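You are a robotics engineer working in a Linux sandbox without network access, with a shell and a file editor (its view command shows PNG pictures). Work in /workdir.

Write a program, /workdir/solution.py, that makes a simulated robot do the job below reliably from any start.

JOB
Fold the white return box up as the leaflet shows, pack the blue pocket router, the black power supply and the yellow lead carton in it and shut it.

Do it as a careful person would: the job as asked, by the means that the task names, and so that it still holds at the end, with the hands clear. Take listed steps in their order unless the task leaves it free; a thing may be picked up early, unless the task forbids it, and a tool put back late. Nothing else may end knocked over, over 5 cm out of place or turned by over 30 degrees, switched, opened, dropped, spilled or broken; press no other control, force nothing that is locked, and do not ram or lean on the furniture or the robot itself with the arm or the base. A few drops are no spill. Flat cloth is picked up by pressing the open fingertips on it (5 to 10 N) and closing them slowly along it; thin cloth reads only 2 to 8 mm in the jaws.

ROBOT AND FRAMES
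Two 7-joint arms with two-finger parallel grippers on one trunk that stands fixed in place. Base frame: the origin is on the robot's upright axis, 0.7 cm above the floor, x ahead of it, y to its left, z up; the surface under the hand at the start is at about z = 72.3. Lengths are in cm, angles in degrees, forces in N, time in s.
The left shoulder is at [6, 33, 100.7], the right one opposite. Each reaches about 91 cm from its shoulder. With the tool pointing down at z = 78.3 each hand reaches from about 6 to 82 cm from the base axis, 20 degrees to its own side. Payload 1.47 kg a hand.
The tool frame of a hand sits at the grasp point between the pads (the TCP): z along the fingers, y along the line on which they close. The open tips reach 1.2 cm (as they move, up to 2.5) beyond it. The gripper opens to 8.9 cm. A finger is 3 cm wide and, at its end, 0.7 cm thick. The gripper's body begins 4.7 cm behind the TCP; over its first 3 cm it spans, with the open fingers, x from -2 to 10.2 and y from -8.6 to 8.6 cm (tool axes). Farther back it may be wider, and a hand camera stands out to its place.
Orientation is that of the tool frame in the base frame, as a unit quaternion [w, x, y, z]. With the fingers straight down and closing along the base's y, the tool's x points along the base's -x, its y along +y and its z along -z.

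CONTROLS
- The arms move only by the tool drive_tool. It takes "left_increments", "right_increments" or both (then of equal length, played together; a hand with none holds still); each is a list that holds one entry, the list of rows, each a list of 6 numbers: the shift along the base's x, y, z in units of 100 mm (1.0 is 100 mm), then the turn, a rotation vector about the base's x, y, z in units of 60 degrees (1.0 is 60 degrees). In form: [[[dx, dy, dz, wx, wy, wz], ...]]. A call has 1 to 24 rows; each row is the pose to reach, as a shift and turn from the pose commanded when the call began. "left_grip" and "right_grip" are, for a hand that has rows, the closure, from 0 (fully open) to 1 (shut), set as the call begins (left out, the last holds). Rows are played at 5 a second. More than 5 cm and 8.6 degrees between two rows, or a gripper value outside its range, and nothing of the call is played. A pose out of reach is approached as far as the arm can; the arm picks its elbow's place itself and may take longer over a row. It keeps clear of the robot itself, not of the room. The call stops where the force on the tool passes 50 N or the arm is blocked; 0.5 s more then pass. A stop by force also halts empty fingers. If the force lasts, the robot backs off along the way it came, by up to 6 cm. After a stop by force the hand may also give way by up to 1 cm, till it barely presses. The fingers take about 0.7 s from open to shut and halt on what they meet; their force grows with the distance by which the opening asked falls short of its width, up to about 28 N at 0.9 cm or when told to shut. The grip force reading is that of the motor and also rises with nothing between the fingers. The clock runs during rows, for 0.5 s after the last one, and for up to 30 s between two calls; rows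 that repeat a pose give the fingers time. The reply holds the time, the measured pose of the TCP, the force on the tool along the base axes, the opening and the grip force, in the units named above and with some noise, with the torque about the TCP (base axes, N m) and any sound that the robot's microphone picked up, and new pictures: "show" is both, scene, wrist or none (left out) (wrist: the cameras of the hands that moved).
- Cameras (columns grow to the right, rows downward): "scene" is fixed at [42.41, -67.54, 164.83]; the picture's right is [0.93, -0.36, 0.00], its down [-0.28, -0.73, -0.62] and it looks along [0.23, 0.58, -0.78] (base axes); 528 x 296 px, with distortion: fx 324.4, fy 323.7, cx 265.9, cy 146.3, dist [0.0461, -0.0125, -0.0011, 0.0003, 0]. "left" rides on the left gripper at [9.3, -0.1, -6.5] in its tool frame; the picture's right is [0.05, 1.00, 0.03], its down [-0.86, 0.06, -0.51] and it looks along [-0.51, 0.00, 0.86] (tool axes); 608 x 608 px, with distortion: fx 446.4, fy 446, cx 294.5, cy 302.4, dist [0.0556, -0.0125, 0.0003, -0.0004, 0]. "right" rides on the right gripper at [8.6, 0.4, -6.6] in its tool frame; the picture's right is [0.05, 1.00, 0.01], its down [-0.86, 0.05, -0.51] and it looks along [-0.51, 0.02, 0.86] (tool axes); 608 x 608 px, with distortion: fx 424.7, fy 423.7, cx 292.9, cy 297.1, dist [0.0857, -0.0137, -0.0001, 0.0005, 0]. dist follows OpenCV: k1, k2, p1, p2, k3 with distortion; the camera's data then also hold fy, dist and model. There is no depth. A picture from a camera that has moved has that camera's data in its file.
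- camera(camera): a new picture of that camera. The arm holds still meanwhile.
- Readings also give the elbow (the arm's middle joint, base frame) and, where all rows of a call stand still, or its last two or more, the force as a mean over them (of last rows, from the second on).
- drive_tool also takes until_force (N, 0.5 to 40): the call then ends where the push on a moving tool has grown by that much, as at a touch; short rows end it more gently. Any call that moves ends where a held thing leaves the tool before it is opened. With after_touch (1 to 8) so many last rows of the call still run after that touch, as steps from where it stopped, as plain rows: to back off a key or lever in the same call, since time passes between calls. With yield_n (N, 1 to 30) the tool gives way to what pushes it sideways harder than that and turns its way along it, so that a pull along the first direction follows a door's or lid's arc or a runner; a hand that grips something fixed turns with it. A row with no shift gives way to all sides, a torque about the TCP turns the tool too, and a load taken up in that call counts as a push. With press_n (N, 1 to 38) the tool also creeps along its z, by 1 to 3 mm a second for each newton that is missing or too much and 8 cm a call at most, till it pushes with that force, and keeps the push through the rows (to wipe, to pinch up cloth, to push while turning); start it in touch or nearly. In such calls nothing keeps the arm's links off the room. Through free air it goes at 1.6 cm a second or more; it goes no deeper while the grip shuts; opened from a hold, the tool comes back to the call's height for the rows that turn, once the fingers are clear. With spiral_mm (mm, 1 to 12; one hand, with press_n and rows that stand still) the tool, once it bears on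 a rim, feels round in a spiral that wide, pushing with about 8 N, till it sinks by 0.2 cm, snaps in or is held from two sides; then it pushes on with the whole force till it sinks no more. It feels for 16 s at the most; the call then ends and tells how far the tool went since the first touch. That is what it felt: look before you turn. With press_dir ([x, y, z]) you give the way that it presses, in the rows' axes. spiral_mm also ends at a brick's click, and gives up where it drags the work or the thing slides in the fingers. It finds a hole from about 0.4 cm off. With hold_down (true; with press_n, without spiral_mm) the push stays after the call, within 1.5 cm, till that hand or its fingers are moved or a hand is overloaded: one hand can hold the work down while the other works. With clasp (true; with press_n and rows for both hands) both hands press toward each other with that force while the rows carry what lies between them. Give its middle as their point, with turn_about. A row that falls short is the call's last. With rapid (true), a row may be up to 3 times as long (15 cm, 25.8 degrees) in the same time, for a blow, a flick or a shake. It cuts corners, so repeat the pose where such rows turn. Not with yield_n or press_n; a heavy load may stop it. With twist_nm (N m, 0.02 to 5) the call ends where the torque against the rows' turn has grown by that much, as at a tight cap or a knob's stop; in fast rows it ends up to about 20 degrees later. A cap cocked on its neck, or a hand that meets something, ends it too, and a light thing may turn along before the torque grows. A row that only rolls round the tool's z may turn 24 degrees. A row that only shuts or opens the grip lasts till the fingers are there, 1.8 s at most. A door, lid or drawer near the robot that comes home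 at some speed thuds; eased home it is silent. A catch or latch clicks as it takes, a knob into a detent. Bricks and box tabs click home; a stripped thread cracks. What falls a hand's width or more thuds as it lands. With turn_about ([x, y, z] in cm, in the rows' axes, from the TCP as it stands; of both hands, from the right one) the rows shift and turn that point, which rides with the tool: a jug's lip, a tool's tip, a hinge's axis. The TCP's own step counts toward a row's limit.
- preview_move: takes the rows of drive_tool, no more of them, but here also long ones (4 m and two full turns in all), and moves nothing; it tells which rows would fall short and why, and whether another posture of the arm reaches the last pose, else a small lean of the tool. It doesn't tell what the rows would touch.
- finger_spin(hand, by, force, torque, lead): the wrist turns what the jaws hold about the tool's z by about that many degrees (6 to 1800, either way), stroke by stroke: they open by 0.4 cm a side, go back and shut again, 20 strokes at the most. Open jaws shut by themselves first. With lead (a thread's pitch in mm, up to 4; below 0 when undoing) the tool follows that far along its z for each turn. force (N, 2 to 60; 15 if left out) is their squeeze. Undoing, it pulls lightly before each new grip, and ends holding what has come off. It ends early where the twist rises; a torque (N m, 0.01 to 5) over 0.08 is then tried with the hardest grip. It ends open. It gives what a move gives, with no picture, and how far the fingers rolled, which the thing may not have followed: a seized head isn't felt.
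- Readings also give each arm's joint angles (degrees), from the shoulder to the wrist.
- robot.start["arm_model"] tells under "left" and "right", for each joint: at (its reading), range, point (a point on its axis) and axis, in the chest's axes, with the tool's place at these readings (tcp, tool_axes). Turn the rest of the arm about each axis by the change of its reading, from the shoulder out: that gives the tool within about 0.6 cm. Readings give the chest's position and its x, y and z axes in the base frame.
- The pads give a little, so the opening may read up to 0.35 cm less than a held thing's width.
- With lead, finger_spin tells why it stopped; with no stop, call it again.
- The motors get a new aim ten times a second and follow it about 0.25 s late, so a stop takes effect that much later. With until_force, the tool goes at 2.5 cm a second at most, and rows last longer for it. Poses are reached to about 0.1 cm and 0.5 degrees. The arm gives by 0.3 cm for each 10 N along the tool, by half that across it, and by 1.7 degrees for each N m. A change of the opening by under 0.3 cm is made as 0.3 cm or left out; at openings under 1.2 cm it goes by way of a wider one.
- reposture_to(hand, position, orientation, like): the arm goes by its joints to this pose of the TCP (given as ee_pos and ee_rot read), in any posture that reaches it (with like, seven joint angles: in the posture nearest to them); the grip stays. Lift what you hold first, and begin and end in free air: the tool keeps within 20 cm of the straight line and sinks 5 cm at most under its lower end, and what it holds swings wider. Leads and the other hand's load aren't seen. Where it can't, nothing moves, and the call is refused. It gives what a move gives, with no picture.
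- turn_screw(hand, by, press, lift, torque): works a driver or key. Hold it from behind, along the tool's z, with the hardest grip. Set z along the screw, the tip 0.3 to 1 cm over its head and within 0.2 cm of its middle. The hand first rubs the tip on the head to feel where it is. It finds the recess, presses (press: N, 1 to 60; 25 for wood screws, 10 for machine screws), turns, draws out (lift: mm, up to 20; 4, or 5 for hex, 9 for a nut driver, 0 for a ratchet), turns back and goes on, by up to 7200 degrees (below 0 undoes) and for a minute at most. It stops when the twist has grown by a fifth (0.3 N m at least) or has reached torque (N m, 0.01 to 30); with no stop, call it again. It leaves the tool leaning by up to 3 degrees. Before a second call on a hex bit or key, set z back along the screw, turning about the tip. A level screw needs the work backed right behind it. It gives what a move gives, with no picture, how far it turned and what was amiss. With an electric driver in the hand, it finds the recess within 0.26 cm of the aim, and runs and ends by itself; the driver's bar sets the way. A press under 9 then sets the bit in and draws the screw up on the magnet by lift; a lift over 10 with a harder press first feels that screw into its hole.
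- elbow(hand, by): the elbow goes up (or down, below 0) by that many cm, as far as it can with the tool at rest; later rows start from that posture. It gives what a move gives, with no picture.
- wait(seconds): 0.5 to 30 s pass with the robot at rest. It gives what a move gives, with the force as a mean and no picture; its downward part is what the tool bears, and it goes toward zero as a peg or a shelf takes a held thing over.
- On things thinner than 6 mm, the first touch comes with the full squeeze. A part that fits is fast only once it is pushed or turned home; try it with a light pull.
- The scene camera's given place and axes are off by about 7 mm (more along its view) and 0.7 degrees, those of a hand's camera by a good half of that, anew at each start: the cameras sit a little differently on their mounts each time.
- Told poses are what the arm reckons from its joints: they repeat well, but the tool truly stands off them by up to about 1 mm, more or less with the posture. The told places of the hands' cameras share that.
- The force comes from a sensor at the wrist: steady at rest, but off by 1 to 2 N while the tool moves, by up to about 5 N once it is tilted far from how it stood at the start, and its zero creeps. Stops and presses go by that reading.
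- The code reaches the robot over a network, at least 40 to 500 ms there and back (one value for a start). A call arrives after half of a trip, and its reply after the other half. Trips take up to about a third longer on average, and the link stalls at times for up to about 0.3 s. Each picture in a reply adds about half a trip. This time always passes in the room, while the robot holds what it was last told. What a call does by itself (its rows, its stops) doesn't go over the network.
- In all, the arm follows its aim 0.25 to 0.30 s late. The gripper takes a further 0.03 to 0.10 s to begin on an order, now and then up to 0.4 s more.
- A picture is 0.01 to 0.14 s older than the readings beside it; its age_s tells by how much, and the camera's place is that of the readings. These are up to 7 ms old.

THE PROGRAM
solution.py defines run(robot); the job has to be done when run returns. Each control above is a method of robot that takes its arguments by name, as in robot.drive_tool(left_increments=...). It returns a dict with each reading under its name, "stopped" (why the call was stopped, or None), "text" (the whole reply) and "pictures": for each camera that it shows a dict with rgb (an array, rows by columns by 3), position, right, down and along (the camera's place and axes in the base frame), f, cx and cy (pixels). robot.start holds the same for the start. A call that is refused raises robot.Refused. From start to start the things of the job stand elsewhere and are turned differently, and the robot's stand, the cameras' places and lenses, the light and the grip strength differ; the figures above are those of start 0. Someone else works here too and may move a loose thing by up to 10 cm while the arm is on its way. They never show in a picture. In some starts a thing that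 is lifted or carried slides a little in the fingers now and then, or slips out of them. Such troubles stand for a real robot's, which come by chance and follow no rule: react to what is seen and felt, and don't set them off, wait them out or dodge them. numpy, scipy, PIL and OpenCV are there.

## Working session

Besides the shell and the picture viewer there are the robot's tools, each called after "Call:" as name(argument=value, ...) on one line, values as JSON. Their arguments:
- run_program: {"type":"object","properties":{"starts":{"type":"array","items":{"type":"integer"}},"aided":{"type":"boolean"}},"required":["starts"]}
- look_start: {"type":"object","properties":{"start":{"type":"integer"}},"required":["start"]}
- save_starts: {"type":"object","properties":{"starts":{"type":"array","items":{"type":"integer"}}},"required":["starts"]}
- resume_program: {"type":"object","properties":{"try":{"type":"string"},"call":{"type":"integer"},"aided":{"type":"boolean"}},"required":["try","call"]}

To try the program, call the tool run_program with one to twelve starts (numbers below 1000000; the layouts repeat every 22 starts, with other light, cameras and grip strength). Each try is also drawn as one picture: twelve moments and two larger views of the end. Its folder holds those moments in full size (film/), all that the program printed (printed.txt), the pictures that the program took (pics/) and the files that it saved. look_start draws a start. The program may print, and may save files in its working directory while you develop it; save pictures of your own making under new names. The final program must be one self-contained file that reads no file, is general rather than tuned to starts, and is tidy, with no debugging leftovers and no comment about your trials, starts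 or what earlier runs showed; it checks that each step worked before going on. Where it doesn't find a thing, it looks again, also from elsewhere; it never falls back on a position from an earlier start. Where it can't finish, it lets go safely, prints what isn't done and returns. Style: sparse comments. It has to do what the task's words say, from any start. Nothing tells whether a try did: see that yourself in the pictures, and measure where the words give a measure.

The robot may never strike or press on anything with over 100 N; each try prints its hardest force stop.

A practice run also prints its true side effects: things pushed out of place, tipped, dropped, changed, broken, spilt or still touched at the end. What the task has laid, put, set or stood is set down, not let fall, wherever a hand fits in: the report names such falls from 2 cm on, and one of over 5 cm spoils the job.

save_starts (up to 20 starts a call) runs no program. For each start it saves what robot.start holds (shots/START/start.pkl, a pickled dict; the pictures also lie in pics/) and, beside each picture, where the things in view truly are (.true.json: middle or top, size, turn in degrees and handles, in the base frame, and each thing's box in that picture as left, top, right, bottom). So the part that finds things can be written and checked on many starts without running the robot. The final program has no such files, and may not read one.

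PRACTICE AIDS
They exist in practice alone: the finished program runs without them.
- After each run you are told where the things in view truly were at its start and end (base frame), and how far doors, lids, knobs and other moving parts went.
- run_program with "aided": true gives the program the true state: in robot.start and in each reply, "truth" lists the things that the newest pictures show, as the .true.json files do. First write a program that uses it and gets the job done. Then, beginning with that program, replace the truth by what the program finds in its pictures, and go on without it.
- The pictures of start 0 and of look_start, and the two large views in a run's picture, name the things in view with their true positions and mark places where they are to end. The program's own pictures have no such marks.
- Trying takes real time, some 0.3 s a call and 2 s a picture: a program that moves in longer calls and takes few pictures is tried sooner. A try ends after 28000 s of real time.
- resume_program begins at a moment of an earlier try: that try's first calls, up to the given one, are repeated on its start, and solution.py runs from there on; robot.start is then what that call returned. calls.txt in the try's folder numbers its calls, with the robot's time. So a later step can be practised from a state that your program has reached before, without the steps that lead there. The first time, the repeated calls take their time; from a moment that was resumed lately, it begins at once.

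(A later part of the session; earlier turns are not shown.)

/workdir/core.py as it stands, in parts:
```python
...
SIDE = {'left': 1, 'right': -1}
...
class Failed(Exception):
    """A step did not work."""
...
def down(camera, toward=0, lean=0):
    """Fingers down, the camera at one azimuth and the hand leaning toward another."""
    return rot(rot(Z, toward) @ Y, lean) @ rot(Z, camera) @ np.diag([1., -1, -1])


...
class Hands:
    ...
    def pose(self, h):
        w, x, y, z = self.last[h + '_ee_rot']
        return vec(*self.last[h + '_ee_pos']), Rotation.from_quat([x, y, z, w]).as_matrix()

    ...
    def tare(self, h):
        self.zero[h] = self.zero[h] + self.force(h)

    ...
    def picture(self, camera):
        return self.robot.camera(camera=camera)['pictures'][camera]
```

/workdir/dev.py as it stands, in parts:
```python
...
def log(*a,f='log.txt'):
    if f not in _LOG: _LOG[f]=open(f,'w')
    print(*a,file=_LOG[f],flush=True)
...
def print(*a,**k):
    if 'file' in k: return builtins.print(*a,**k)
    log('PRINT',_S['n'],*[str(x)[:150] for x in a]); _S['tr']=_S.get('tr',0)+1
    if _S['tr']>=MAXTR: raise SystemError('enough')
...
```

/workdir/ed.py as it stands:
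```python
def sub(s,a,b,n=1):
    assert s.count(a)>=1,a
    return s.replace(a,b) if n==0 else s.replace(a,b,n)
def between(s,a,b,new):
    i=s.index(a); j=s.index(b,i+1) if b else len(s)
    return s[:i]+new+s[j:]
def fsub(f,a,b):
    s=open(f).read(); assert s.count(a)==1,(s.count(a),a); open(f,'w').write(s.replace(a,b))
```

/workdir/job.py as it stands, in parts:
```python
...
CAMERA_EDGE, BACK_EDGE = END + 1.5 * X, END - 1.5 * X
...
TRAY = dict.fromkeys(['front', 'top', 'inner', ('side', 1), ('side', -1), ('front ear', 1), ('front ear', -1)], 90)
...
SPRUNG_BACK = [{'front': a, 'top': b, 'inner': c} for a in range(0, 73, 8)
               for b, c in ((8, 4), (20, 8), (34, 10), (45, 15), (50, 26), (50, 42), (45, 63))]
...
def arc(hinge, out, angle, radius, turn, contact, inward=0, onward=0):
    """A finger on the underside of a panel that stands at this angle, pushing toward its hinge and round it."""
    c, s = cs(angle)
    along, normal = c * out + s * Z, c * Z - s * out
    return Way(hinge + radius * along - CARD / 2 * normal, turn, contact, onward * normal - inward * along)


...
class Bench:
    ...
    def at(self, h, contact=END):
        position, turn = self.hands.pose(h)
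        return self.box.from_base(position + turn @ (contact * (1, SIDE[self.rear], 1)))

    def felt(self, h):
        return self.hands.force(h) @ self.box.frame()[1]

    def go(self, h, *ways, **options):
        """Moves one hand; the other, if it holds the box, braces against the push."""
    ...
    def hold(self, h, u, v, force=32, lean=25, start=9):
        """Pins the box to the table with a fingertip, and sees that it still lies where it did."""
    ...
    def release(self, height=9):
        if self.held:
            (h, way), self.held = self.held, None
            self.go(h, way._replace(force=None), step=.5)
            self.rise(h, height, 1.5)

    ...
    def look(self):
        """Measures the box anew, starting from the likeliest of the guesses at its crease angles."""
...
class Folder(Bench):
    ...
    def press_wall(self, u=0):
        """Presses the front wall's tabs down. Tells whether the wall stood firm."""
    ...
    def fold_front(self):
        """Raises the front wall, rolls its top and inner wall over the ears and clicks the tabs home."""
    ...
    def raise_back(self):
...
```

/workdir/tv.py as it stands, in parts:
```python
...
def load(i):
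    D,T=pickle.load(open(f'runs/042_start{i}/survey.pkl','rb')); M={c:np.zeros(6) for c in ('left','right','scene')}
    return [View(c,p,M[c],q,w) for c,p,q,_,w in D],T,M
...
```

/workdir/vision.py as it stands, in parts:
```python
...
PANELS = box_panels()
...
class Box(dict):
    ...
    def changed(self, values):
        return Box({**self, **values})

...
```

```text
truly, parts that move: white return box left lid wing turns from 90 (shut) to 0 (open) degrees: 0 at the start, 0 to 167.7 on the way, 91.7 at the end; white return box left back ear turns from 90 (shut) to 0 (open) degrees: 0 at the start, -30.8 to 157.4 on the way, 89.5 at the end; white return box lid turns from 90 (shut) to 0 (open) degrees: 0 at the start, -0.8 to 93.4 on the way, 93.4 at the end; white return box left side turns from 90 (shut) to 0 (open) degrees: 0 at the start, 0 to 147.2 on the way, 89.6 at the end; white return box lid flap turns from 90 (shut) to 0 (open) degrees: 0 at the start, 0 to 121.8 on the way, 86.6 at the end; white return box back wall turns from 90 (shut) to 0 (open) degrees: -0 at the start, -0 to 90.5 on the way, 88.9 at the end; white return box inner wall turns from 90 (shut) to 0 (open) degrees: 0 at the start, 0 to 108.4 on the way, 90.5 at the end; white return box left front ear turns from 90 (shut) to 0 (open) degrees: -0 at the start, -30.8 to 157.8 on the way, 89.6 at the end

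start 1050: the program ran to its end; ended at 1032 s after 511 calls; force stops 0; side effects: none; picture: runs/087_start1050/film.png
truly, at the start (base frame, cm): white return box middle [58.9, 12.7, 72.3], turned 136.0 degrees; blue pocket router middle [60.0, -29.3, 73.3], turned -98.0 degrees; white return box inside top [58.8, 12.6, 72.4], turned 136.0 degrees; black power supply middle [75.7, -10.1, 73.3], turned 35.0 degrees; yellow lead carton middle [48.0, 47.8, 73.3], turned 110.0 degrees; white return box lid flap middle [38.1, -9.1, 72.3], turned to -0.0 degrees (shut 90.0, open 0.0); white return box left lid wing middle [52.8, -10.3, 72.3], turned to 0.0 degrees (shut 90.0, open 0.0); white return box lid middle [44.7, -2.2, 72.3], turned to -0.0 degrees (shut 90.0, open 0.0); white return box right back ear middle [42.7, 13.8, 72.3], turned to 0.0 degrees (shut 90.0, open 0.0); white return box right side middle [49.9, 21.3, 72.3], turned to 0.0 degrees (shut 90.0, open 0.0); white return box left back ear middle [60.7, -3.5, 72.3], turned to 0.0 degrees (shut 90.0, open 0.0); white return box right lid wing middle [36.2, 5.6, 72.3], turned to 0.0 degrees (shut 90.0, open 0.0); white return box back wall middle [51.6, 5.1, 72.3], turned to -0.0 degrees (shut 90.0, open 0.0); white return box right front ear middle [57.3, 29.1, 72.3], turned to -0.0 degrees (shut 90.0, open 0.0); white return box front wall middle [66.2, 20.3, 72.3], turned to -0.0 degrees (shut 90.0, open 0.0); white return box wall top middle [68.1, 22.2, 72.3], turned to -0.0 degrees (shut 90.0, open 0.0)
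truly, at the end (base frame, cm): white return box wall top middle [50.6, 16.9, 77.0], turned to 87.9 degrees (shut 90.0, open 0.0); white return box front wall middle [50.6, 17.2, 74.7], turned to 89.4 degrees (shut 90.0, open 0.0); white return box inner wall middle [50.6, 16.5, 74.7], turned to 91.2 degrees (shut 90.0, open 0.0); white return box lid middle [51.5, 8.5, 76.7], turned to 93.5 degrees (shut 90.0, open 0.0); white return box right lid wing middle [41.9, 7.7, 74.9], turned to 91.6 degrees (shut 90.0, open 0.0); white return box left lid wing middle [61.1, 9.8, 74.9], turned to 92.7 degrees (shut 90.0, open 0.0); white return box right side middle [41.4, 8.0, 74.7], turned to 89.5 degrees (shut 90.0, open 0.0); white return box left side middle [61.6, 10.2, 74.7], turned to 89.5 degrees (shut 90.0, open 0.0); white return box back wall middle [52.4, 1.0, 74.7], turned to 88.9 degrees (shut 90.0, open 0.0)
truly, parts that move: white return box lid flap turns from 90 (shut) to 0 (open) degrees: -0 at the start, -0 to 122.2 on the way, 86.4 at the end; white return box left lid wing turns from 90 (shut) to 0 (open) degrees: 0 at the start, 0 to 169.7 on the way, 92.7 at the end; white return box lid turns from 90 (shut) to 0 (open) degrees: -0 at the start, -0.8 to 93.5 on the way, 93.5 at the end; white return box right back ear turns from 90 (shut) to 0 (open) degrees: 0 at the start, -41 to 156.3 on the way, 89.5 at the end; white return box right side turns from 90 (shut) to 0 (open) degrees: 0 at the start, 0 to 149.6 on the way, 89.5 at the end; white return box left back ear turns from 90 (shut) to 0 (open) degrees: 0 at the start, -27.9 to 155.6 on the way, 89.5 at the end; white return box right lid wing turns from 90 (shut) to 0 (open) degrees: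 0 at the start, 0 to 167.4 on the way, 91.6 at the end; white return box back wall turns from 90 (shut) to 0 (open) degrees: -0 at the start, -0 to 90.5 on the way, 88.9 at the end

start 1051: the program ran to its end; ended at 1170 s after 500 calls; force stops 0; side effects: none; picture: runs/087_start1051/film.png
truly, at the start (base frame, cm): white return box middle [56.5, 15.6, 72.4], turned -174.0 degrees; blue pocket router middle [48.5, -26.4, 73.3], turned -143.0 degrees; white return box inside top [56.5, 15.5, 72.5], turned -174.0 degrees; black power supply middle [61.3, 44.9, 73.5], turned -22.0 degrees; yellow lead carton middle [60.9, -24.1, 73.3], turned 72.0 degrees; white return box right lid wing middle [47.1, -6.3, 72.4], turned to 0.0 degrees (shut 90.0, open 0.0); white return box right back ear middle [45.1, 3.9, 72.4], turned to 0.0 degrees (shut 90.0, open 0.0); white return box lid middle [58.5, -4.8, 72.4], turned to 0.0 degrees (shut 90.0, open 0.0); white return box lid flap middle [59.5, -14.3, 72.4], turned to 0.0 degrees (shut 90.0, open 0.0); white return box right front ear middle [43.0, 25.1, 72.4], turned to -0.0 degrees (shut 90.0, open 0.0); white return box right side middle [44.0, 14.4, 72.4], turned to 0.0 degrees (shut 90.0, open 0.0); white return box back wall middle [57.5, 5.2, 72.4], turned to -0.0 degrees (shut 90.0, open 0.0); white return box front wall middle [55.4, 26.1, 72.4], turned to -0.0 degrees (shut 90.0, open 0.0); white return box wall top middle [55.1, 28.8, 72.4], turned to -0.0 degrees (shut 90.0, open 0.0); white return box inner wall middle [54.9, 31.4, 72.4], turned to 0.0 degrees (shut 90.0, open 0.0); white return box left lid wing middle [70.0, -3.9, 72.4], turned to 0.0 degrees (shut 90.0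, open 0.0)
truly, at the end (base frame, cm): white return box wall top middle [51.5, 17.1, 77.1], turned to 89.8 degrees (shut 90.0, open 0.0); white return box front wall middle [51.5, 17.4, 74.8], turned to 89.4 degrees (shut 90.0, open 0.0); white return box inner wall middle [51.5, 16.7, 74.8], turned to 89.4 degrees (shut 90.0, open 0.0); white return box lid flap middle [51.5, 16.2, 74.5], turned to 84.8 degrees (shut 90.0, open 0.0); white return box lid middle [51.6, 8.5, 76.8], turned to 94.9 degrees (shut 90.0, open 0.0); white return box left lid wing middle [61.1, 8.8, 74.9], turned to 95.6 degrees (shut 90.0, open 0.0); white return box right lid wing middle [41.9, 8.6, 74.9], turned to 91.5 degrees (shut 90.0, open 0.0); white return box right side middle [41.4, 9.1, 74.8], turned to 89.6 degrees (shut 90.0, open 0.0); white return box left side middle [61.7, 9.3, 74.8], turned to 89.6 degrees (shut 90.0, open 0.0); white return box back wall middle [51.7, 0.9, 74.8], turned to 87.5 degrees (shut 90.0, open 0.0)
truly, parts that move: white return box right lid wing turns from 90 (shut) to 0 (open) degrees: 0 at the start, 0 to 164.7 on the way, 91.5 at the end; white return box right back ear turns from 90 (shut) to 0 (open) degrees: 0 at the start, -35.9 to 157.5 on the way, 89.4 at the end; white return box lid turns from 90 (shut) to 0 (open) degrees: 0 at the start, -0.7 to 94.9 on the way, 94.9 at the end; white return box lid flap turns from 90 (shut) to 0 (open) degrees: 0 at the start, 0 to 121 on the way, 84.8 at the end; white return box right front ear turns from 90 (shut) to 0 (open) degrees: -0 at the start, -35.9 to 158.5 on the way, 89.6 at the end; white return box right side turns from 90 (shut) to 0 (open) degrees: 0 at the start, 0 to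 148.4 on the way, 89.6 at the end; white return box back wall turns from 90 (shut) to 0 (open) degrees: -0 at the start, -0 to 90.5 on the way, 87.5 at the end; white return box front wall turns from 90 (shut) to 0 (open) degrees: -0 at the start, -0 to 90.6 on the way, 89.4 at the end

start 1052: the program ran to its end; ended at 1031 s after 521 calls; force stops 0; side effects: none; picture: runs/087_start1052/film.png
truly, at the start (base frame, cm): white return box middle [59.4, 4.7, 73.3], turned -179.0 degrees; blue pocket router middle [53.5, -33.3, 74.2], turned -115.0 degrees; white return box inside top [59.4, 4.5, 73.4], turned -179.0 degrees; black power supply middle [54.0, -50.9, 74.2], turned -174.0 degrees; yellow lead carton middle [52.7, 35.4, 74.3], turned -82.0 degrees; white return box right lid wing middle [48.1, -16.3, 73.3], turned to 0.0 degrees (shut 90.0, open 0.0); white return box lid flap middle [59.7, -25.4, 73.3], turned to 0.0 degrees (shut 90.0, open 0.0); white return box right side middle [46.9, 4.5, 73.3], turned to 0.0 degrees (shut 90.0, open 0.0); white return box lid middle [59.6, -15.9, 73.3], turned to 0.0 degrees (shut 90.0, open 0.0); white return box right front ear middle [46.7, 15.3, 73.3], turned to -0.0 degrees (shut 90.0, open 0.0); white return box right back ear middle [47.0, -5.9, 73.3], turned to 0.0 degrees (shut 90.0, open 0.0); white return box back wall middle [59.5, -5.9, 73.3], turned to -0.0 degrees (shut 90.0, open 0.0); white return box front wall middle [59.3, 15.2, 73.3], turned to -0.0 degrees (shut 90.0, open 0.0); white return box wall top middle [59.2, 17.9, 73.3], turned to -0.0 degrees (shut 90.0, open 0.0); white return box inner wall middle [59.2, 20.5, 73.3], turned to 0.0 degrees (shut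 90.0, open 0.0); white return box left lid wing middle [71.1, -16.0, 73.3], turned to 0.0 degrees (shut 90.0, open 0.0)
truly, at the end (base frame, cm): white return box wall top middle [52.4, 16.9, 78.0], turned to 89.4 degrees (shut 90.0, open 0.0); white return box front wall middle [52.4, 17.2, 75.7], turned to 89.4 degrees (shut 90.0, open 0.0); white return box inner wall middle [52.4, 16.5, 75.7], turned to 89.7 degrees (shut 90.0, open 0.0); white return box lid middle [52.1, 8.5, 77.7], turned to 93.7 degrees (shut 90.0, open 0.0); white return box right lid wing middle [42.5, 9.1, 75.9], turned to 92.8 degrees (shut 90.0, open 0.0); white return box left lid wing middle [61.7, 8.3, 75.9], turned to 92.9 degrees (shut 90.0, open 0.0); white return box right side middle [41.9, 9.5, 75.7], turned to 89.5 degrees (shut 90.0, open 0.0); white return box left side middle [62.2, 8.7, 75.7], turned to 89.5 degrees (shut 90.0, open 0.0); white return box back wall middle [51.7, 0.9, 75.7], turned to 88.8 degrees (shut 90.0, open 0.0)
truly, parts that move: white return box right lid wing turns from 90 (shut) to 0 (open) degrees: 0 at the start, 0 to 169.5 on the way, 92.8 at the end; white return box lid flap turns from 90 (shut) to 0 (open) degrees: 0 at the start, 0 to 123 on the way, 86.2 at the end; white return box right side turns from 90 (shut) to 0 (open) degrees: 0 at the start, 0 to 148.4 on the way, 89.5 at the end; white return box lid turns from 90 (shut) to 0 (open) degrees: 0 at the start, -0.8 to 93.7 on the way, 93.7 at the end; white return box right front ear turns from 90 (shut) to 0 (open) degrees: -0 at the start, -36 to 158.9 on the way, 89.6 at the end; white return box right back ear turns from 90 (shut) to 0 (open) degrees: 0 at the start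, -36 to 156.5 on the way, 89.5 at the end; white return box back wall turns from 90 (shut) to 0 (open) degrees: -0 at the start, -0 to 90.5 on the way, 88.8 at the end; white return box front wall turns from 90 (shut) to 0 (open) degrees: -0 at the start, -0 to 90.6 on the way, 89.4 at the end
Trouble: stopped in row 6 (right hand): the held thing left the tool; the commanded pose is now the measured one

start 1053: the program ran to its end; ended at 1138 s after 514 calls; force stops 0; side effects: none; picture: runs/087_start1053/film.png
truly, at the start (base frame, cm): white return box middle [60.2, -1.1, 73.0], turned -16.0 degrees; blue pocket router middle [60.2, -29.0, 74.1], turned 73.0 degrees; white return box inside top [60.2, -1.0, 73.2], turned -16.0 degrees; black power supply middle [59.6, 39.1, 74.0], turned 101.0 degrees; yellow lead carton middle [77.9, -36.8, 74.0], turned -137.0 degrees; white return box inner wall middle [55.9, -16.4, 73.0], turned to 0.0 degrees (shut 90.0, open 0.0); white return box wall top middle [56.6, -13.9, 73.0], turned to -0.0 degrees (shut 90.0, open 0.0); white return box left back ear middle [51.0, 12.3, 73.0], turned to 0.0 degrees (shut 90.0, open 0.0); white return box front wall middle [57.4, -11.3, 73.0], turned to -0.0 degrees (shut 90.0, open 0.0); white return box left side middle [48.1, 2.3, 73.0], turned to 0.0 degrees (shut 90.0, open 0.0); white return box left front ear middle [45.3, -8.1, 73.0], turned to -0.0 degrees (shut 90.0, open 0.0); white return box left lid wing middle [54.7, 22.0, 73.0], turned to 0.0 degrees (shut 90.0, open 0.0); white return box right front ear middle [69.3, -14.8, 73.0], turned to -0.0 degrees (shut 90.0, open 0.0); white return box back wall middle [63.0, 9.0, 73.0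], turned to -0.0 degrees (shut 90.0, open 0.0); white return box lid middle [65.7, 18.6, 73.0], turned to 0.0 degrees (shut 90.0, open 0.0); white return box right side middle [72.2, -4.5, 73.0], turned to 0.0 degrees (shut 90.0, open 0.0)
truly, at the end (base frame, cm): white return box wall top middle [54.9, -15.8, 77.7], turned to 89.7 degrees (shut 90.0, open 0.0); white return box front wall middle [54.9, -16.1, 75.4], turned to 89.4 degrees (shut 90.0, open 0.0); white return box inner wall middle [54.9, -15.4, 75.4], turned to 89.4 degrees (shut 90.0, open 0.0); white return box lid flap middle [54.9, -15.0, 75.1], turned to 85.7 degrees (shut 90.0, open 0.0); white return box lid middle [55.2, -7.3, 77.4], turned to 94.2 degrees (shut 90.0, open 0.0); white return box right lid wing middle [64.7, -7.8, 75.6], turned to 94.6 degrees (shut 90.0, open 0.0); white return box left lid wing middle [45.6, -7.2, 75.6], turned to 93.7 degrees (shut 90.0, open 0.0); white return box right side middle [65.3, -8.3, 75.4], turned to 89.6 degrees (shut 90.0, open 0.0); white return box left side middle [45.0, -7.6, 75.4], turned to 89.6 degrees (shut 90.0, open 0.0); white return box back wall middle [55.4, 0.3, 75.4], turned to 88.3 degrees (shut 90.0, open 0.0)
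truly, parts that move: white return box inner wall turns from 90 (shut) to 0 (open) degrees: 0 at the start, 0 to 108.7 on the way, 89.4 at the end; white return box wall top turns from 90 (shut) to 0 (open) degrees: -0 at the start, -0.1 to 98.3 on the way, 89.7 at the end; white return box left back ear turns from 90 (shut) to 0 (open) degrees: 0 at the start, -27.9 to 156.4 on the way, 89.5 at the end; white return box front wall turns from 90 (shut) to 0 (open) degrees: -0 at the start, -0 to 112.6 on the way, 89.4 at the end; white return box left side turns from 90 (shut) to 0 (open) degrees: 0 at the start, 0 to 146.6 on the way, 89.6 at the end; white return box left front ear turns from 90 (shut) to 0 (open) degrees: -0 at the start, -27.9 to 159.2 on the way, 89.6 at the end; white return box left lid wing turns from 90 (shut) to 0 (open) degrees: 0 at the start, 0 to 169.9 on the way, 93.7 at the end; white return box right front ear turns from 90 (shut) to 0 (open) degrees: -0 at the start, -27.9 to 158 on the way, 89.6 at the end
Trouble: the top of the front wall does not go down

start 1054: the program ran to its end; ended at 1106 s after 505 calls; force stops 0; side effects: none; picture: runs/087_start1054/film.png
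truly, at the start (base frame, cm): white return box middle [58.9, -8.0, 72.9], turned 1.0 degrees; blue pocket router middle [76.1, 37.7, 73.8], turned -34.0 degrees; white return box inside top [58.9, -7.8, 73.1], turned 1.0 degrees; black power supply middle [54.2, -32.8, 73.8], turned 34.0 degrees; yellow lead carton middle [84.0, -28.7, 73.9], turned -141.0 degrees; white return box left lid wing middle [46.9, 12.5, 72.9], turned to 0.0 degrees (shut 90.0, open 0.0); white return box left back ear middle [46.2, 2.1, 72.9], turned to 0.0 degrees (shut 90.0, open 0.0); white return box lid middle [58.4, 12.5, 72.9], turned to 0.0 degrees (shut 90.0, open 0.0); white return box back wall middle [58.7, 2.5, 72.9], turned to -0.0 degrees (shut 90.0, open 0.0); white return box left side middle [46.4, -8.3, 72.9], turned to 0.0 degrees (shut 90.0, open 0.0); white return box lid flap middle [58.2, 22.1, 72.9], turned to 0.0 degrees (shut 90.0, open 0.0); white return box left front ear middle [46.7, -19.1, 72.9], turned to -0.0 degrees (shut 90.0, open 0.0); white return box right lid wing middle [69.9, 13.1, 72.9], turned to 0.0 degrees (shut 90.0, open 0.0); white return box inner wall middle [59.3, -23.9, 72.9], turned to 0.0 degrees (shut 90.0, open 0.0); white return box wall top middle [59.3, -21.2, 72.9], turned to -0.0 degrees (shut 90.0, open 0.0); white return box front wall middle [59.2, -18.5, 72.9], turned to -0.0 degrees (shut 90.0, open 0.0)
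truly, at the end (base frame, cm): white return box middle [55.9, -9.2, 72.9], turned 5.0 degrees; white return box wall top middle [56.6, -17.0, 77.6], turned to 90.1 degrees (shut 90.0, open 0.0); white return box front wall middle [56.7, -17.4, 75.3], turned to 89.4 degrees (shut 90.0, open 0.0); white return box inner wall middle [56.6, -16.6, 75.3], turned to 89.0 degrees (shut 90.0, open 0.0); white return box lid flap middle [56.6, -16.2, 75.0], turned to 84.7 degrees (shut 90.0, open 0.0); white return box lid middle [55.9, -8.5, 77.3], turned to 95.0 degrees (shut 90.0, open 0.0); white return box right lid wing middle [65.4, -7.9, 75.5], turned to 93.5 degrees (shut 90.0, open 0.0); white return box left lid wing middle [46.3, -9.6, 75.5], turned to 93.4 degrees (shut 90.0, open 0.0); white return box right side middle [66.1, -8.3, 75.3], turned to 89.7 degrees (shut 90.0, open 0.0); white return box left side middle [45.8, -10.1, 75.3], turned to 89.7 degrees (shut 90.0, open 0.0); white return box back wall middle [55.2, -1.0, 75.3], turned to 87.5 degrees (shut 90.0, open 0.0)
truly, parts that move: white return box left lid wing turns from 90 (shut) to 0 (open) degrees: 0 at the start, 0 to 169.5 on the way, 93.4 at the end; white return box left back ear turns from 90 (shut) to 0 (open) degrees: 0 at the start, -37.8 to 156 on the way, 89.4 at the end; white return box lid turns from 90 (shut) to 0 (open) degrees: 0 at the start, -0.8 to 95 on the way, 95 at the end; white return box back wall turns from 90 (shut) to 0 (open) degrees: -0 at the start, -0.4 to 90.5 on the way, 87.5 at the end; white return box left side turns from 90 (shut) to 0 (open) degrees: 0 at the start, 0 to 148.8 on the way, 89.7 at the end; white return box lid flap turns from 90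 (shut) to 0 (open) degrees: 0 at the start, 0 to 121.3 on the way, 84.7 at the end; white return box left front ear turns from 90 (shut) to 0 (open) degrees: -0 at the start, -37.9 to 158.3 on the way, 89.6 at the end; white return box right lid wing turns from 90 (shut) to 0 (open) degrees: 0 at the start, 0 to 170.4 on the way, 93.5 at the end
```

```bash
cd /workdir; cat > seq.py <<'EOF'
import sys,glob,cv2,numpy as np,os
run,h,a,b=sys.argv[1:5]
P=[p for p in sorted(glob.glob(f'runs/{run}/pics/*_{h}.png')) if int(a)<=int(os.path.basename(p)[:3])<=int(b)]
T=[]
for p in P:
    t=cv2.resize(cv2.imread(p),(250,250),interpolation=cv2.INTER_AREA);cv2.putText(t,os.path.basename(p)[:3],(5,20),0,.6,(0,255,255),2);T.append(t)
while len(T)%6:T.append(T[0]*0)
cv2.imwrite('seq.png',np.vstack([np.hstack(T[i:i+6]) for i in range(0,len(T),6)]))
EOF
ls runs/087_start1044/pics | grep right.png | cut -c1-3 | tr '\n' ' '; python3 seq.py 087_start1044 right 240 440
```

```text
000 007 011 014 027 033 036 040 058 061 080 083 095 106 116 119 128 150 158 173 181 190 199 205 213 222 230 237 244 258 266 304 311 323 330 345 354 372 379 388 398 405 414 429 437 444 449 454 460 465 470 475 
```

View /workdir/seq.png

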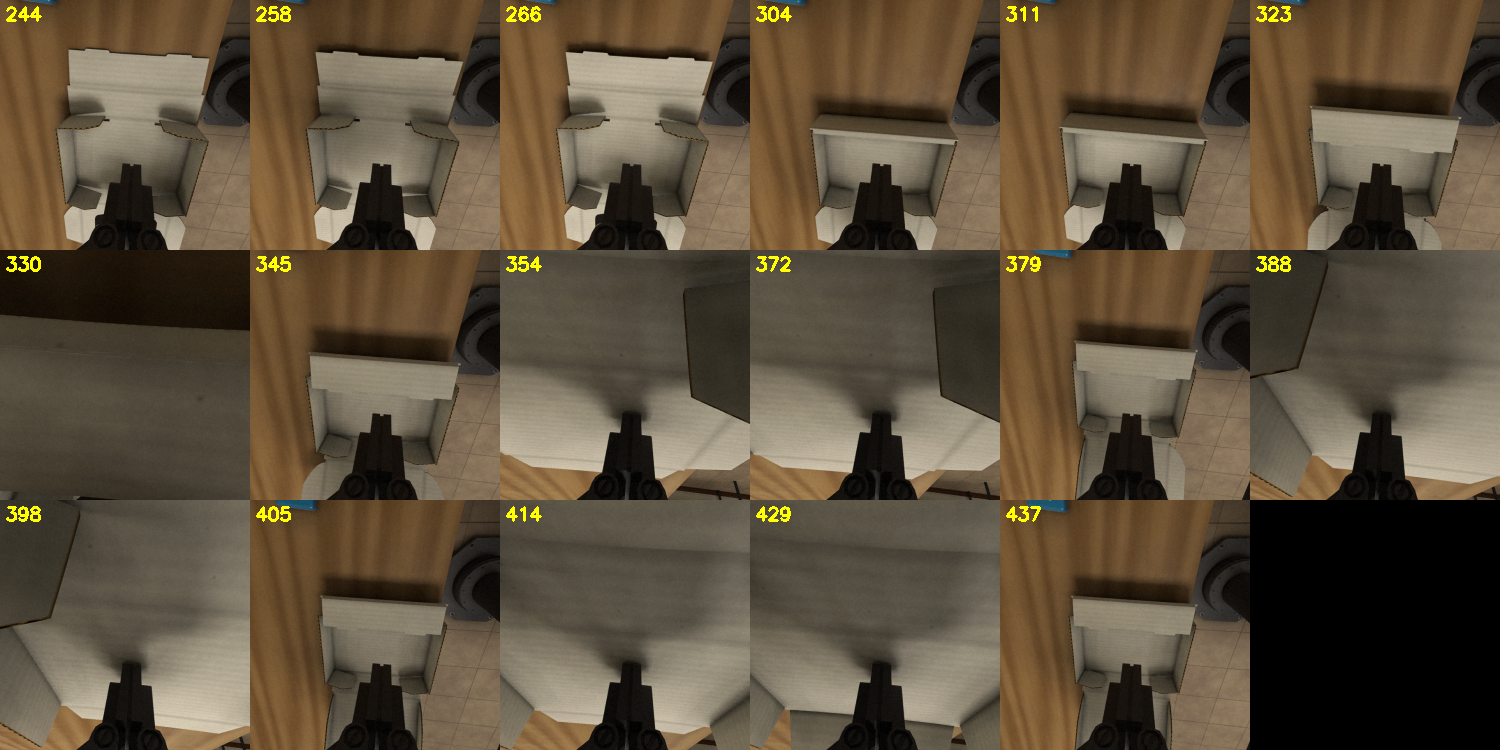

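```bash
cd /workdir; sed -i "s/^PEEK=.*/PEEK={'loosen_back','press_wall'}/; s/^MAXTR=6/MAXTR=1/" dev.py; ./B dev; sed -i "s/^MAXTR=1/MAXTR=6/" dev.py; sed -n 268,296p runs/087_start1044/calls.txt | tr '\n' ';'
```

```text
268 548.4 s drive_tool;269 548.5 s camera;270 548.6 s camera;271 551.2 s drive_tool;272 553.0 s drive_tool;273 557.3 s drive_tool;274 560.4 s drive_tool;275 562.0 s drive_tool;276 563.8 s drive_tool;277 564.9 s drive_tool;278 565.9 s drive_tool;279 568.0 s drive_tool;280 568.0 s camera;281 568.2 s camera;282 572.8 s drive_tool;283 576.8 s drive_tool;284 577.8 s drive_tool;285 580.1 s drive_tool;286 581.5 s drive_tool;287 581.6 s camera;288 581.7 s camera;289 584.2 s drive_tool;290 585.8 s drive_tool;291 587.5 s drive_tool;292 590.1 s drive_tool;293 592.8 s drive_tool;294 594.4 s wait;295 597.4 s drive_tool;296 598.7 s drive_tool;
```

Call:
run_program(starts=[1044], aided=true)

```text
start 1044: the program ran to its end; ended at 512 s after 250 calls; force stops 1, the hardest at 50 N; side effects: return box is still touched; picture: runs/088_start1044/film.png
truly, at the start (base frame, cm): white return box middle [57.0, 3.6, 73.5], turned -38.0 degrees; blue pocket router middle [55.5, -31.1, 74.4], turned 172.0 degrees; white return box inside top [57.1, 3.8, 73.7], turned -38.0 degrees; black power supply middle [52.5, 43.5, 74.5], turned 79.0 degrees; yellow lead carton middle [47.3, -25.7, 74.5], turned 14.0 degrees; white return box left lid wing middle [60.9, 27.1, 73.5], turned to 0.0 degrees (shut 90.0, open 0.0); white return box left back ear middle [53.7, 19.6, 73.5], turned to 0.0 degrees (shut 90.0, open 0.0); white return box lid middle [69.7, 19.7, 73.5], turned to 0.0 degrees (shut 90.0, open 0.0); white return box back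 wall middle [63.5, 11.9, 73.5], turned to -0.0 degrees (shut 90.0, open 0.0); white return box lid flap middle [75.6, 27.2, 73.5], turned to 0.0 degrees (shut 90.0, open 0.0); white return box left side middle [47.2, 11.4, 73.5], turned to 0.0 degrees (shut 90.0, open 0.0); white return box right lid wing middle [78.9, 12.8, 73.5], turned to 0.0 degrees (shut 90.0, open 0.0); white return box inner wall middle [47.1, -8.8, 73.5], turned to 0.0 degrees (shut 90.0, open 0.0); white return box wall top middle [48.8, -6.7, 73.5], turned to -0.0 degrees (shut 90.0, open 0.0); white return box right back ear middle [73.3, 4.1, 73.5], turned to 0.0 degrees (shut 90.0, open 0.0); white return box front wall middle [50.4, -4.6, 73.5], turned to -0.0 degrees (shut 90.0, open 0.0)
truly, at the end (base frame, cm): white return box middle [51.8, -9.1, 73.5], turned -4.0 degrees; blue pocket router middle [62.5, -36.9, 74.4], turned 172.0 degrees; black power supply middle [52.5, 43.5, 74.5], turned 79.0 degrees; white return box inner wall middle [51.2, -16.6, 76.1], turned to 108.4 degrees (shut 90.0, open 0.0); white return box front wall middle [51.2, -17.3, 75.9], turned to 89.8 degrees (shut 90.0, open 0.0); white return box wall top middle [51.2, -16.9, 78.3], turned to 69.7 degrees (shut 90.0, open 0.0); white return box back wall middle [52.6, 1.4, 73.5], turned to 0.0 degrees (shut 90.0, open 0.0); white return box left front ear middle [44.0, -16.4, 75.9], turned to 89.6 degrees (shut 90.0, open 0.0); white return box left back ear middle [44.9, -0.4, 75.9], turned to 82.4 degrees (shut 90.0, open 0.0); white return box right front ear middle [58.4, -17.5, 75.9], turned to 89.6 degrees (shut 90.0, open 0.0); white return box right back ear middle [60.0, -1.4, 75.9], turned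 to 79.6 degrees (shut 90.0, open 0.0); white return box left side middle [41.7, -8.3, 75.9], turned to 89.9 degrees (shut 90.0, open 0.0); white return box right side middle [61.9, -9.9, 75.9], turned to 89.9 degrees (shut 90.0, open 0.0); white return box lid middle [53.4, 11.4, 73.5], turned to -0.0 degrees (shut 90.0, open 0.0); white return box left lid wing middle [41.9, 12.5, 73.5], turned to 0.0 degrees (shut 90.0, open 0.0); white return box right lid wing middle [64.9, 10.8, 73.5], turned to 0.0 degrees (shut 90.0, open 0.0)
truly, parts that move: white return box left lid wing turns from 90 (shut) to 0 (open) degrees: 0 at the start, 0 to 0 on the way, 0 at the end; white return box left back ear turns from 90 (shut) to 0 (open) degrees: 0 at the start, -27.9 to 158.5 on the way, 82.4 at the end; white return box lid turns from 90 (shut) to 0 (open) degrees: 0 at the start, 0 to 0 on the way, -0 at the end; white return box back wall turns from 90 (shut) to 0 (open) degrees: -0 at the start, -0 to 1.8 on the way, 0 at the end; white return box lid flap turns from 90 (shut) to 0 (open) degrees: 0 at the start, 0 to 0 on the way, 0 at the end; white return box left side turns from 90 (shut) to 0 (open) degrees: 0 at the start, 0 to 146.7 on the way, 89.9 at the end; white return box right lid wing turns from 90 (shut) to 0 (open) degrees: 0 at the start, 0 to 0 on the way, 0 at the end; white return box inner wall turns from 90 (shut) to 0 (open) degrees: 0 at the start, 0 to 108.4 on the way, 108.4 at the end
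```

```bash
cd /workdir && grep -A16 -m1 "click" runs/088_start1044/log.txt | cut -c1-170; grep -E "press_wall|loosen_back" runs/088_start1044/calls.log | cut -c1-130 | head -22
```

```text
(no output)
```

```bash
cd /workdir && sed -n 226,264p runs/087_start1044/calls.txt | awk '{printf "%s:%s%s ",$1,$2,substr($4,1,1)}'; N=$(python3 -c "
import pickle;print([l['n'] for l in pickle.load(open('runs/088_start1044/looks.pkl','rb'))][-2])"); echo N=$N; sed -i "s/^PEEK=.*/PEEK=set()/" dev.py; cat > exp_lb.py <<'EOF'
def tr3(tag):
    _S['T']={}; job.hands.picture(job.fore); job.hands.picture(job.rear); T=_S['T']
    log(tag,job.at(job.fore)[1:],np.round(job.felt(job.fore),1),[T.get(n,{}).get('now') for n in ('front wall','wall top','inner wall','left side','right side','back wall')])
job.held=None; job.hands.aim={h:job.hands.pose(h) for h in SIDE}
job.box=job.box.changed(TRAY); job.locked=TRAY; job.look(); tr3('start')
def way(a, gap=0, push=0):
    return arc(PANELS['back'][1], -Y, a + 8, 16.6 + gap, down(-90, -90, 20), BACK_EDGE, push)
job.hold(job.rear, 0, 10.8, 30, 28)
job.go(job.fore, way(20, 4), way(0, 1), step=2); job.hands.tare(job.fore)
job.go(job.fore, way(0, 0, 9), step=.4, rest=1); tr3('push')
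for a in range(8,57,8):
    job.go(job.fore, way(a-4, 0, 9), way(a, 0, 9)); tr3(a)
job.go(job.fore, *[way(a, 0, 7) for a in range(56, 35, -4)]); tr3('36')
job.go(job.fore, *[way(a, 0, 7) for a in range(32, 19, -4)]); tr3('20')
job.go(job.fore, way(20, .5), way(20, 3)); tr3('off')
EOF
./B 088_start1044:$N "$(cat exp_lb.py)"
```

```text
226:454.4d 227:454.5c 228:454.6c 229:457.9d 230:461.0d 231:464.6d 232:468.3d 233:471.3d 234:474.2d 235:478.4d 236:481.9d 237:485.1d 238:488.8d 239:493.7d 240:496.1d 241:501.2d 242:503.4d 243:505.7d 244:507.1d 245:508.3d 246:509.6d 247:511.0d 248:512.5d 249:513.9d 250:515.5d 251:517.2d 252:520.2d 253:522.5d 254:524.5d 255:527.4d 256:529.0d 257:530.6d 258:532.5d 259:533.5d 260:534.5d 261:536.8d 262:536.9c 263:537.0c 264:539.3d N=221
```

Call:
resume_program(try="087_start1044", call=263, aided=true)

```text
start 1044: the program ran to its end; ended at 570 s after 47 calls; force stops 0; side effects: return box back is still touched; picture: runs/089_start1044/film.png
truly, at the start (base frame, cm): white return box middle [57.0, 3.6, 73.5], turned -38.0 degrees; blue pocket router middle [55.5, -31.1, 74.4], turned 172.0 degrees; white return box inside top [57.1, 3.8, 73.7], turned -38.0 degrees; black power supply middle [52.5, 43.5, 74.5], turned 79.0 degrees; yellow lead carton middle [47.3, -25.7, 74.5], turned 14.0 degrees; white return box left lid wing middle [60.9, 27.1, 73.5], turned to 0.0 degrees (shut 90.0, open 0.0); white return box left back ear middle [53.7, 19.6, 73.5], turned to 0.0 degrees (shut 90.0, open 0.0); white return box lid middle [69.7, 19.7, 73.5], turned to 0.0 degrees (shut 90.0, open 0.0); white return box back wall middle [63.5, 11.9, 73.5], turned to -0.0 degrees (shut 90.0, open 0.0); white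 return box lid flap middle [75.6, 27.2, 73.5], turned to 0.0 degrees (shut 90.0, open 0.0); white return box left side middle [47.2, 11.4, 73.5], turned to 0.0 degrees (shut 90.0, open 0.0); white return box right lid wing middle [78.9, 12.8, 73.5], turned to 0.0 degrees (shut 90.0, open 0.0); white return box inner wall middle [47.1, -8.8, 73.5], turned to 0.0 degrees (shut 90.0, open 0.0); white return box wall top middle [48.8, -6.7, 73.5], turned to -0.0 degrees (shut 90.0, open 0.0); white return box right back ear middle [73.3, 4.1, 73.5], turned to 0.0 degrees (shut 90.0, open 0.0); white return box front wall middle [50.4, -4.6, 73.5], turned to -0.0 degrees (shut 90.0, open 0.0)
truly, at the end (base frame, cm): white return box middle [51.8, -8.6, 76.1], turned -5.0 degrees; blue pocket router middle [62.5, -36.9, 74.4], turned 173.0 degrees; black power supply middle [52.5, 43.5, 74.5], turned 79.0 degrees; yellow lead carton middle [47.5, -41.9, 74.5], turned 14.0 degrees; white return box back wall middle [52.6, 1.5, 73.5], turned to 18.6 degrees (shut 90.0, open 0.0); white return box front wall middle [51.2, -15.6, 81.0], turned to 89.6 degrees (shut 90.0, open 0.0); white return box wall top middle [51.3, -14.5, 83.1], turned to 76.0 degrees (shut 90.0, open 0.0); white return box inner wall middle [51.3, -14.8, 80.9], turned to 102.8 degrees (shut 90.0, open 0.0); white return box left back ear middle [44.9, 0.5, 75.8], turned to 82.4 degrees (shut 90.0, open 0.0); white return box right back ear middle [60.1, -0.5, 75.7], turned to 78.3 degrees (shut 90.0, open 0.0); white return box left front ear middle [44.0, -14.6, 80.9], turned to 89.6 degrees (shut 90.0, open 0.0); white return box right front ear middle [58.5, -15.8, 80.9], turned to 89.7 degrees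 (shut 90.0, open 0.0); white return box lid middle [53.4, 11.5, 73.6], turned to 0.5 degrees (shut 90.0, open 0.0); white return box left side middle [41.7, -7.0, 78.4], turned to 88.7 degrees (shut 90.0, open 0.0); white return box right side middle [62.0, -8.6, 78.4], turned to 88.5 degrees (shut 90.0, open 0.0); white return box left lid wing middle [42.0, 12.7, 73.6], turned to 0.0 degrees (shut 90.0, open 0.0)
truly, parts that move: white return box left lid wing turns from 90 (shut) to 0 (open) degrees: 0 at the start, 0 to 0 on the way, 0 at the end; white return box left back ear turns from 90 (shut) to 0 (open) degrees: 0 at the start, -29.7 to 159.1 on the way, 82.4 at the end; white return box lid turns from 90 (shut) to 0 (open) degrees: 0 at the start, -0.3 to 1.5 on the way, 0.5 at the end; white return box back wall turns from 90 (shut) to 0 (open) degrees: -0 at the start, -0 to 55.5 on the way, 18.6 at the end; white return box lid flap turns from 90 (shut) to 0 (open) degrees: 0 at the start, 0 to 0 on the way, 0 at the end; white return box left side turns from 90 (shut) to 0 (open) degrees: 0 at the start, 0 to 147 on the way, 88.7 at the end; white return box right lid wing turns from 90 (shut) to 0 (open) degrees: 0 at the start, 0 to 0 on the way, 0 at the end; white return box inner wall turns from 90 (shut) to 0 (open) degrees: 0 at the start, 0 to 107.1 on the way, 102.8 at the end
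```

```bash
cd /workdir && cut -c1-170 runs/089_start1044/log.txt
```

```text
225 resumed t539 q0.65 (51.7,-8.9,85.7) err[-0.11  0.09  0.05]-0.01 front 90/89 top 90/90 inner 90/89 side+ 90/90 fear+ 90 bear+ 81 side- 90/90 fear- 90/90 bear- 85
start [-12.12  17.02] [-0.2 -0.   0.1] [89.4, 89.8, 89.3, 89.9, 89.9, 0.2]
234 hold t551 q0.64 (51.7,-9.0,85.6) err[-0.09  0.04  0.05]-0.03 bear+ 81/79 bear- 85/83
push [-9.65  1.89] [-2.2 -8.9  3.2] [90.5, 89.7, 89.4, 89.9, 89.9, -0.0]
8 [-9.21  4.02] [-0.9 -8.7  1.3] [90.5, 89.7, 89.4, 89.9, 89.8, 7.5]
16 [-8.46  6.13] [-0.7 -9.2  2.3] [90.5, 89.7, 89.4, 89.9, 89.5, 15.3]
24 [-7.46  8.16] [ 0.4 -7.9  0.4] [90.2, 85.6, 93.5, 89.7, 88.7, 23.0]
32 [-6.2  10.01] [ 1.2 -7.6  1. ] [89.8, 76.0, 102.9, 89.0, 88.1, 31.0]
40 [-4.48 11.81] [-0.9 -6.6  5.8] [90.3, 76.0, 102.9, 88.7, 88.4, 39.5]
48 [-2.67 13.24] [ 1.  -4.5  4.2] [90.5, 76.0, 102.9, 88.7, 88.5, 47.4]
56 [-0.66 14.43] [ 0.7 -4.1  5.5] [90.5, 76.0, 102.9, 88.7, 88.5, 55.5]
36 [-5.18 11.13] [ 1.4 -4.   3.3] [90.5, 76.0, 102.9, 88.7, 88.5, 35.8]
20 [-7.92  7.32] [-1.  -5.1  2.6] [90.5, 76.0, 102.9, 88.7, 88.5, 19.7]
off [-10.59   8.75] [-0.   0.3 -0.2] [89.6, 76.0, 102.8, 88.7, 88.5, 18.6]
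```

```bash
cd /workdir; sed -n '/def fold_ear(/,/def square_sides/p' job.py; grep -h -o -E "bear[+-] [0-9]+/[0-9]+" runs/07[01]_*/log.txt runs/084_*/log.txt | awk '{split($2,a,"/"); if (a[2]>60 && a[2]<89) print $2}' | tr '\n' ' '
```

```text
    def fold_ear(self, end, s):
        name = end + ' ear', s
        _, hinge, out, _ = PANELS[name]
        h = self.fore if end == 'front' else self.rear

        def way(a, z=.9, gap=0):
            c, sine = cs(a)
            along, normal = c * out - s * sine * X, s * c * X + sine * out
            turn = down(heading(out) + np.clip(wrap(heading(normal) - heading(out)), -48, 48))
            reach = max(abs(normal @ turn) @ (1.5, .47, 0), abs(normal @ turn) @ (.85, 1.25, 0))
            return Way(vec(10.15 * s, hinge[1], z) + 4 * along + (reach + CARD / 2 + gap) * normal, turn)

        for attempt in tries(4, lambda: self.box[name] > 70, 'an ear does not stay in'):
            start = max(self.box[name] - 10, 0)
            self.guesses = angles(name, -15, 125)
            self.go(h, way(start, 9, 2.3), way(start, 5.5, 2.3))
            self.go(h, way(start, .9, 2.3), step=1.2)
            self.go(h, *[way(a) for a in (*np.arange(start, 155, 12), 158 + 3 * attempt)], step=1.5, rest=2 + 15 * attempt)
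            self.go(h, way(135), way(115), way(95), way(75), way(65), way(65, 9))
            self.box[name] = 84
            self.look()

    def fold_ears(self):
        for end, h, v in (('front', self.rear, 5.5), ('back', self.fore, -5)):
            if min(self.box[end + ' ear', s] for s in (1, -1)) <= 70:
                self.hold(h, 0, v, 25)
                for s in (1, -1):
                    self.fold_ear(end, s)
                self.release()
                self.look()

    def square_sides(self):
86/84 85/82 86/84 83/81 84/82 84/82 87/82 84/82 83/81 84/82 85/83 86/84 86/83 82/80 83/82 82/83 84/83 82/80 82/81 85/80 82/80 84/81 81/82 84/82 83/82 85/82 86/83 84/82 83/81 80/83 83/83 81/80 84/83 82/83 86/83 85/82 89/83 92/84 83/81 84/82 87/83 86/83 90/84 87/84 82/81 85/81 84/82 84/82 84/82 86/83 81/82 83/83 84/84 83/81 83/82 86/82 86/83 89/83 
```

```bash
cd /workdir && python3 - <<'EOF'
from ed import fsub
fsub('job.py','''step=1.5, rest=2 + 15 * attempt)
''','''step=1.5, rest=dwell + 15 * attempt)
''')
fsub('job.py','''        h = self.fore if end == 'front' else self.rear

''','''        # A back ear that stands out catches on the back wall as that comes up, and levers the front wall open.
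        h, dwell = (self.fore, 2) if end == 'front' else (self.rear, 30)

''')
fsub('job.py','''    def lid_slope(self):''','''    def secure_front(self):
        """Presses the tabs home again after the tray was tipped, and folds the wall anew if it has sprung open."""
        if self.locked and not self.press_wall():
            self.locked, self.hands.heard, self.guesses = {}, '', self.guesses + SPRUNG_BACK
        self.look()
        self.fold_front()

    def lid_slope(self):''')
fsub('job.py','''way(20, .5), way(20, 3))
        self.release()
        self.look()
''','''way(20, .5), way(20, 3))
        self.release()
        self.secure_front()
''')
fsub('job.py','''    def raise_back(self):
''','''    def raise_back(self):
        self.fold_front()
''')
fsub('job.py','''        if not self.press_wall():
            raise Failed('the front wall is not firm')
        self.look()
''','''        self.secure_front()
''')
EOF
./B 088_start1044:221 'job.held=None; job.hands.aim={h:job.hands.pose(h) for h in SIDE}
job.box=job.box.changed(TRAY); job.locked=TRAY; job.guesses=angles("back",0,30,2)
for st in (job.secure_front,job.raise_back,job.fold_wings,job.fold_flap,job.rock_forward): log("STEP",st.__name__,job.carry_out(st))'; grep -E "ear" runs/088_start1044/log.txt | cut -c1-110
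```

```text
123 fold_sides t234 q0.84 (51.7,-9.0,86.0) err[-0.12  0.03  0.05]-0.07 side+ 87/88 fear+ -12/-13 bear+ -14
130 hold t247 q0.77 (51.7,-9.0,85.9) err[-0.11  0.02  0.05]-0.08 bear+ -15/-13
143 fold_sides t298 q0.84 (51.7,-9.0,86.0) err[-0.14  0.03  0.05]-0.08 side- 87/88 fear- -12/-13 bear- -16/-13
158 fold_ear t326 q0.88 (51.7,-9.0,85.8) err[-0.07  0.02  0.05]-0.06 side+ 83/84 fear+ 80/82
166 fold_ear t344 q0.84 (51.7,-9.0,85.9) err[-0.07  0.01  0.05]-0.05 side- 83/84 fear- 80/82 bear- -11/-13
172 fold_ears t352 q0.83 (51.7,-9.0,86.0) err[-0.13  0.04  0.05]-0.07 bear- -16/-13
187 fold_ear t381 q0.88 (51.7,-9.0,86.0) err[-0.18  0.04  0.05]-0.13 bear+ 81/80
195 fold_ear t398 q0.85 (51.6,-9.0,86.1) err[-0.2   0.02  0.05]-0.12 bear- 84/82
201 fold_ears t406 q0.73 (51.6,-9.0,86.1) err[-0.2   0.02  0.05]-0.10
```

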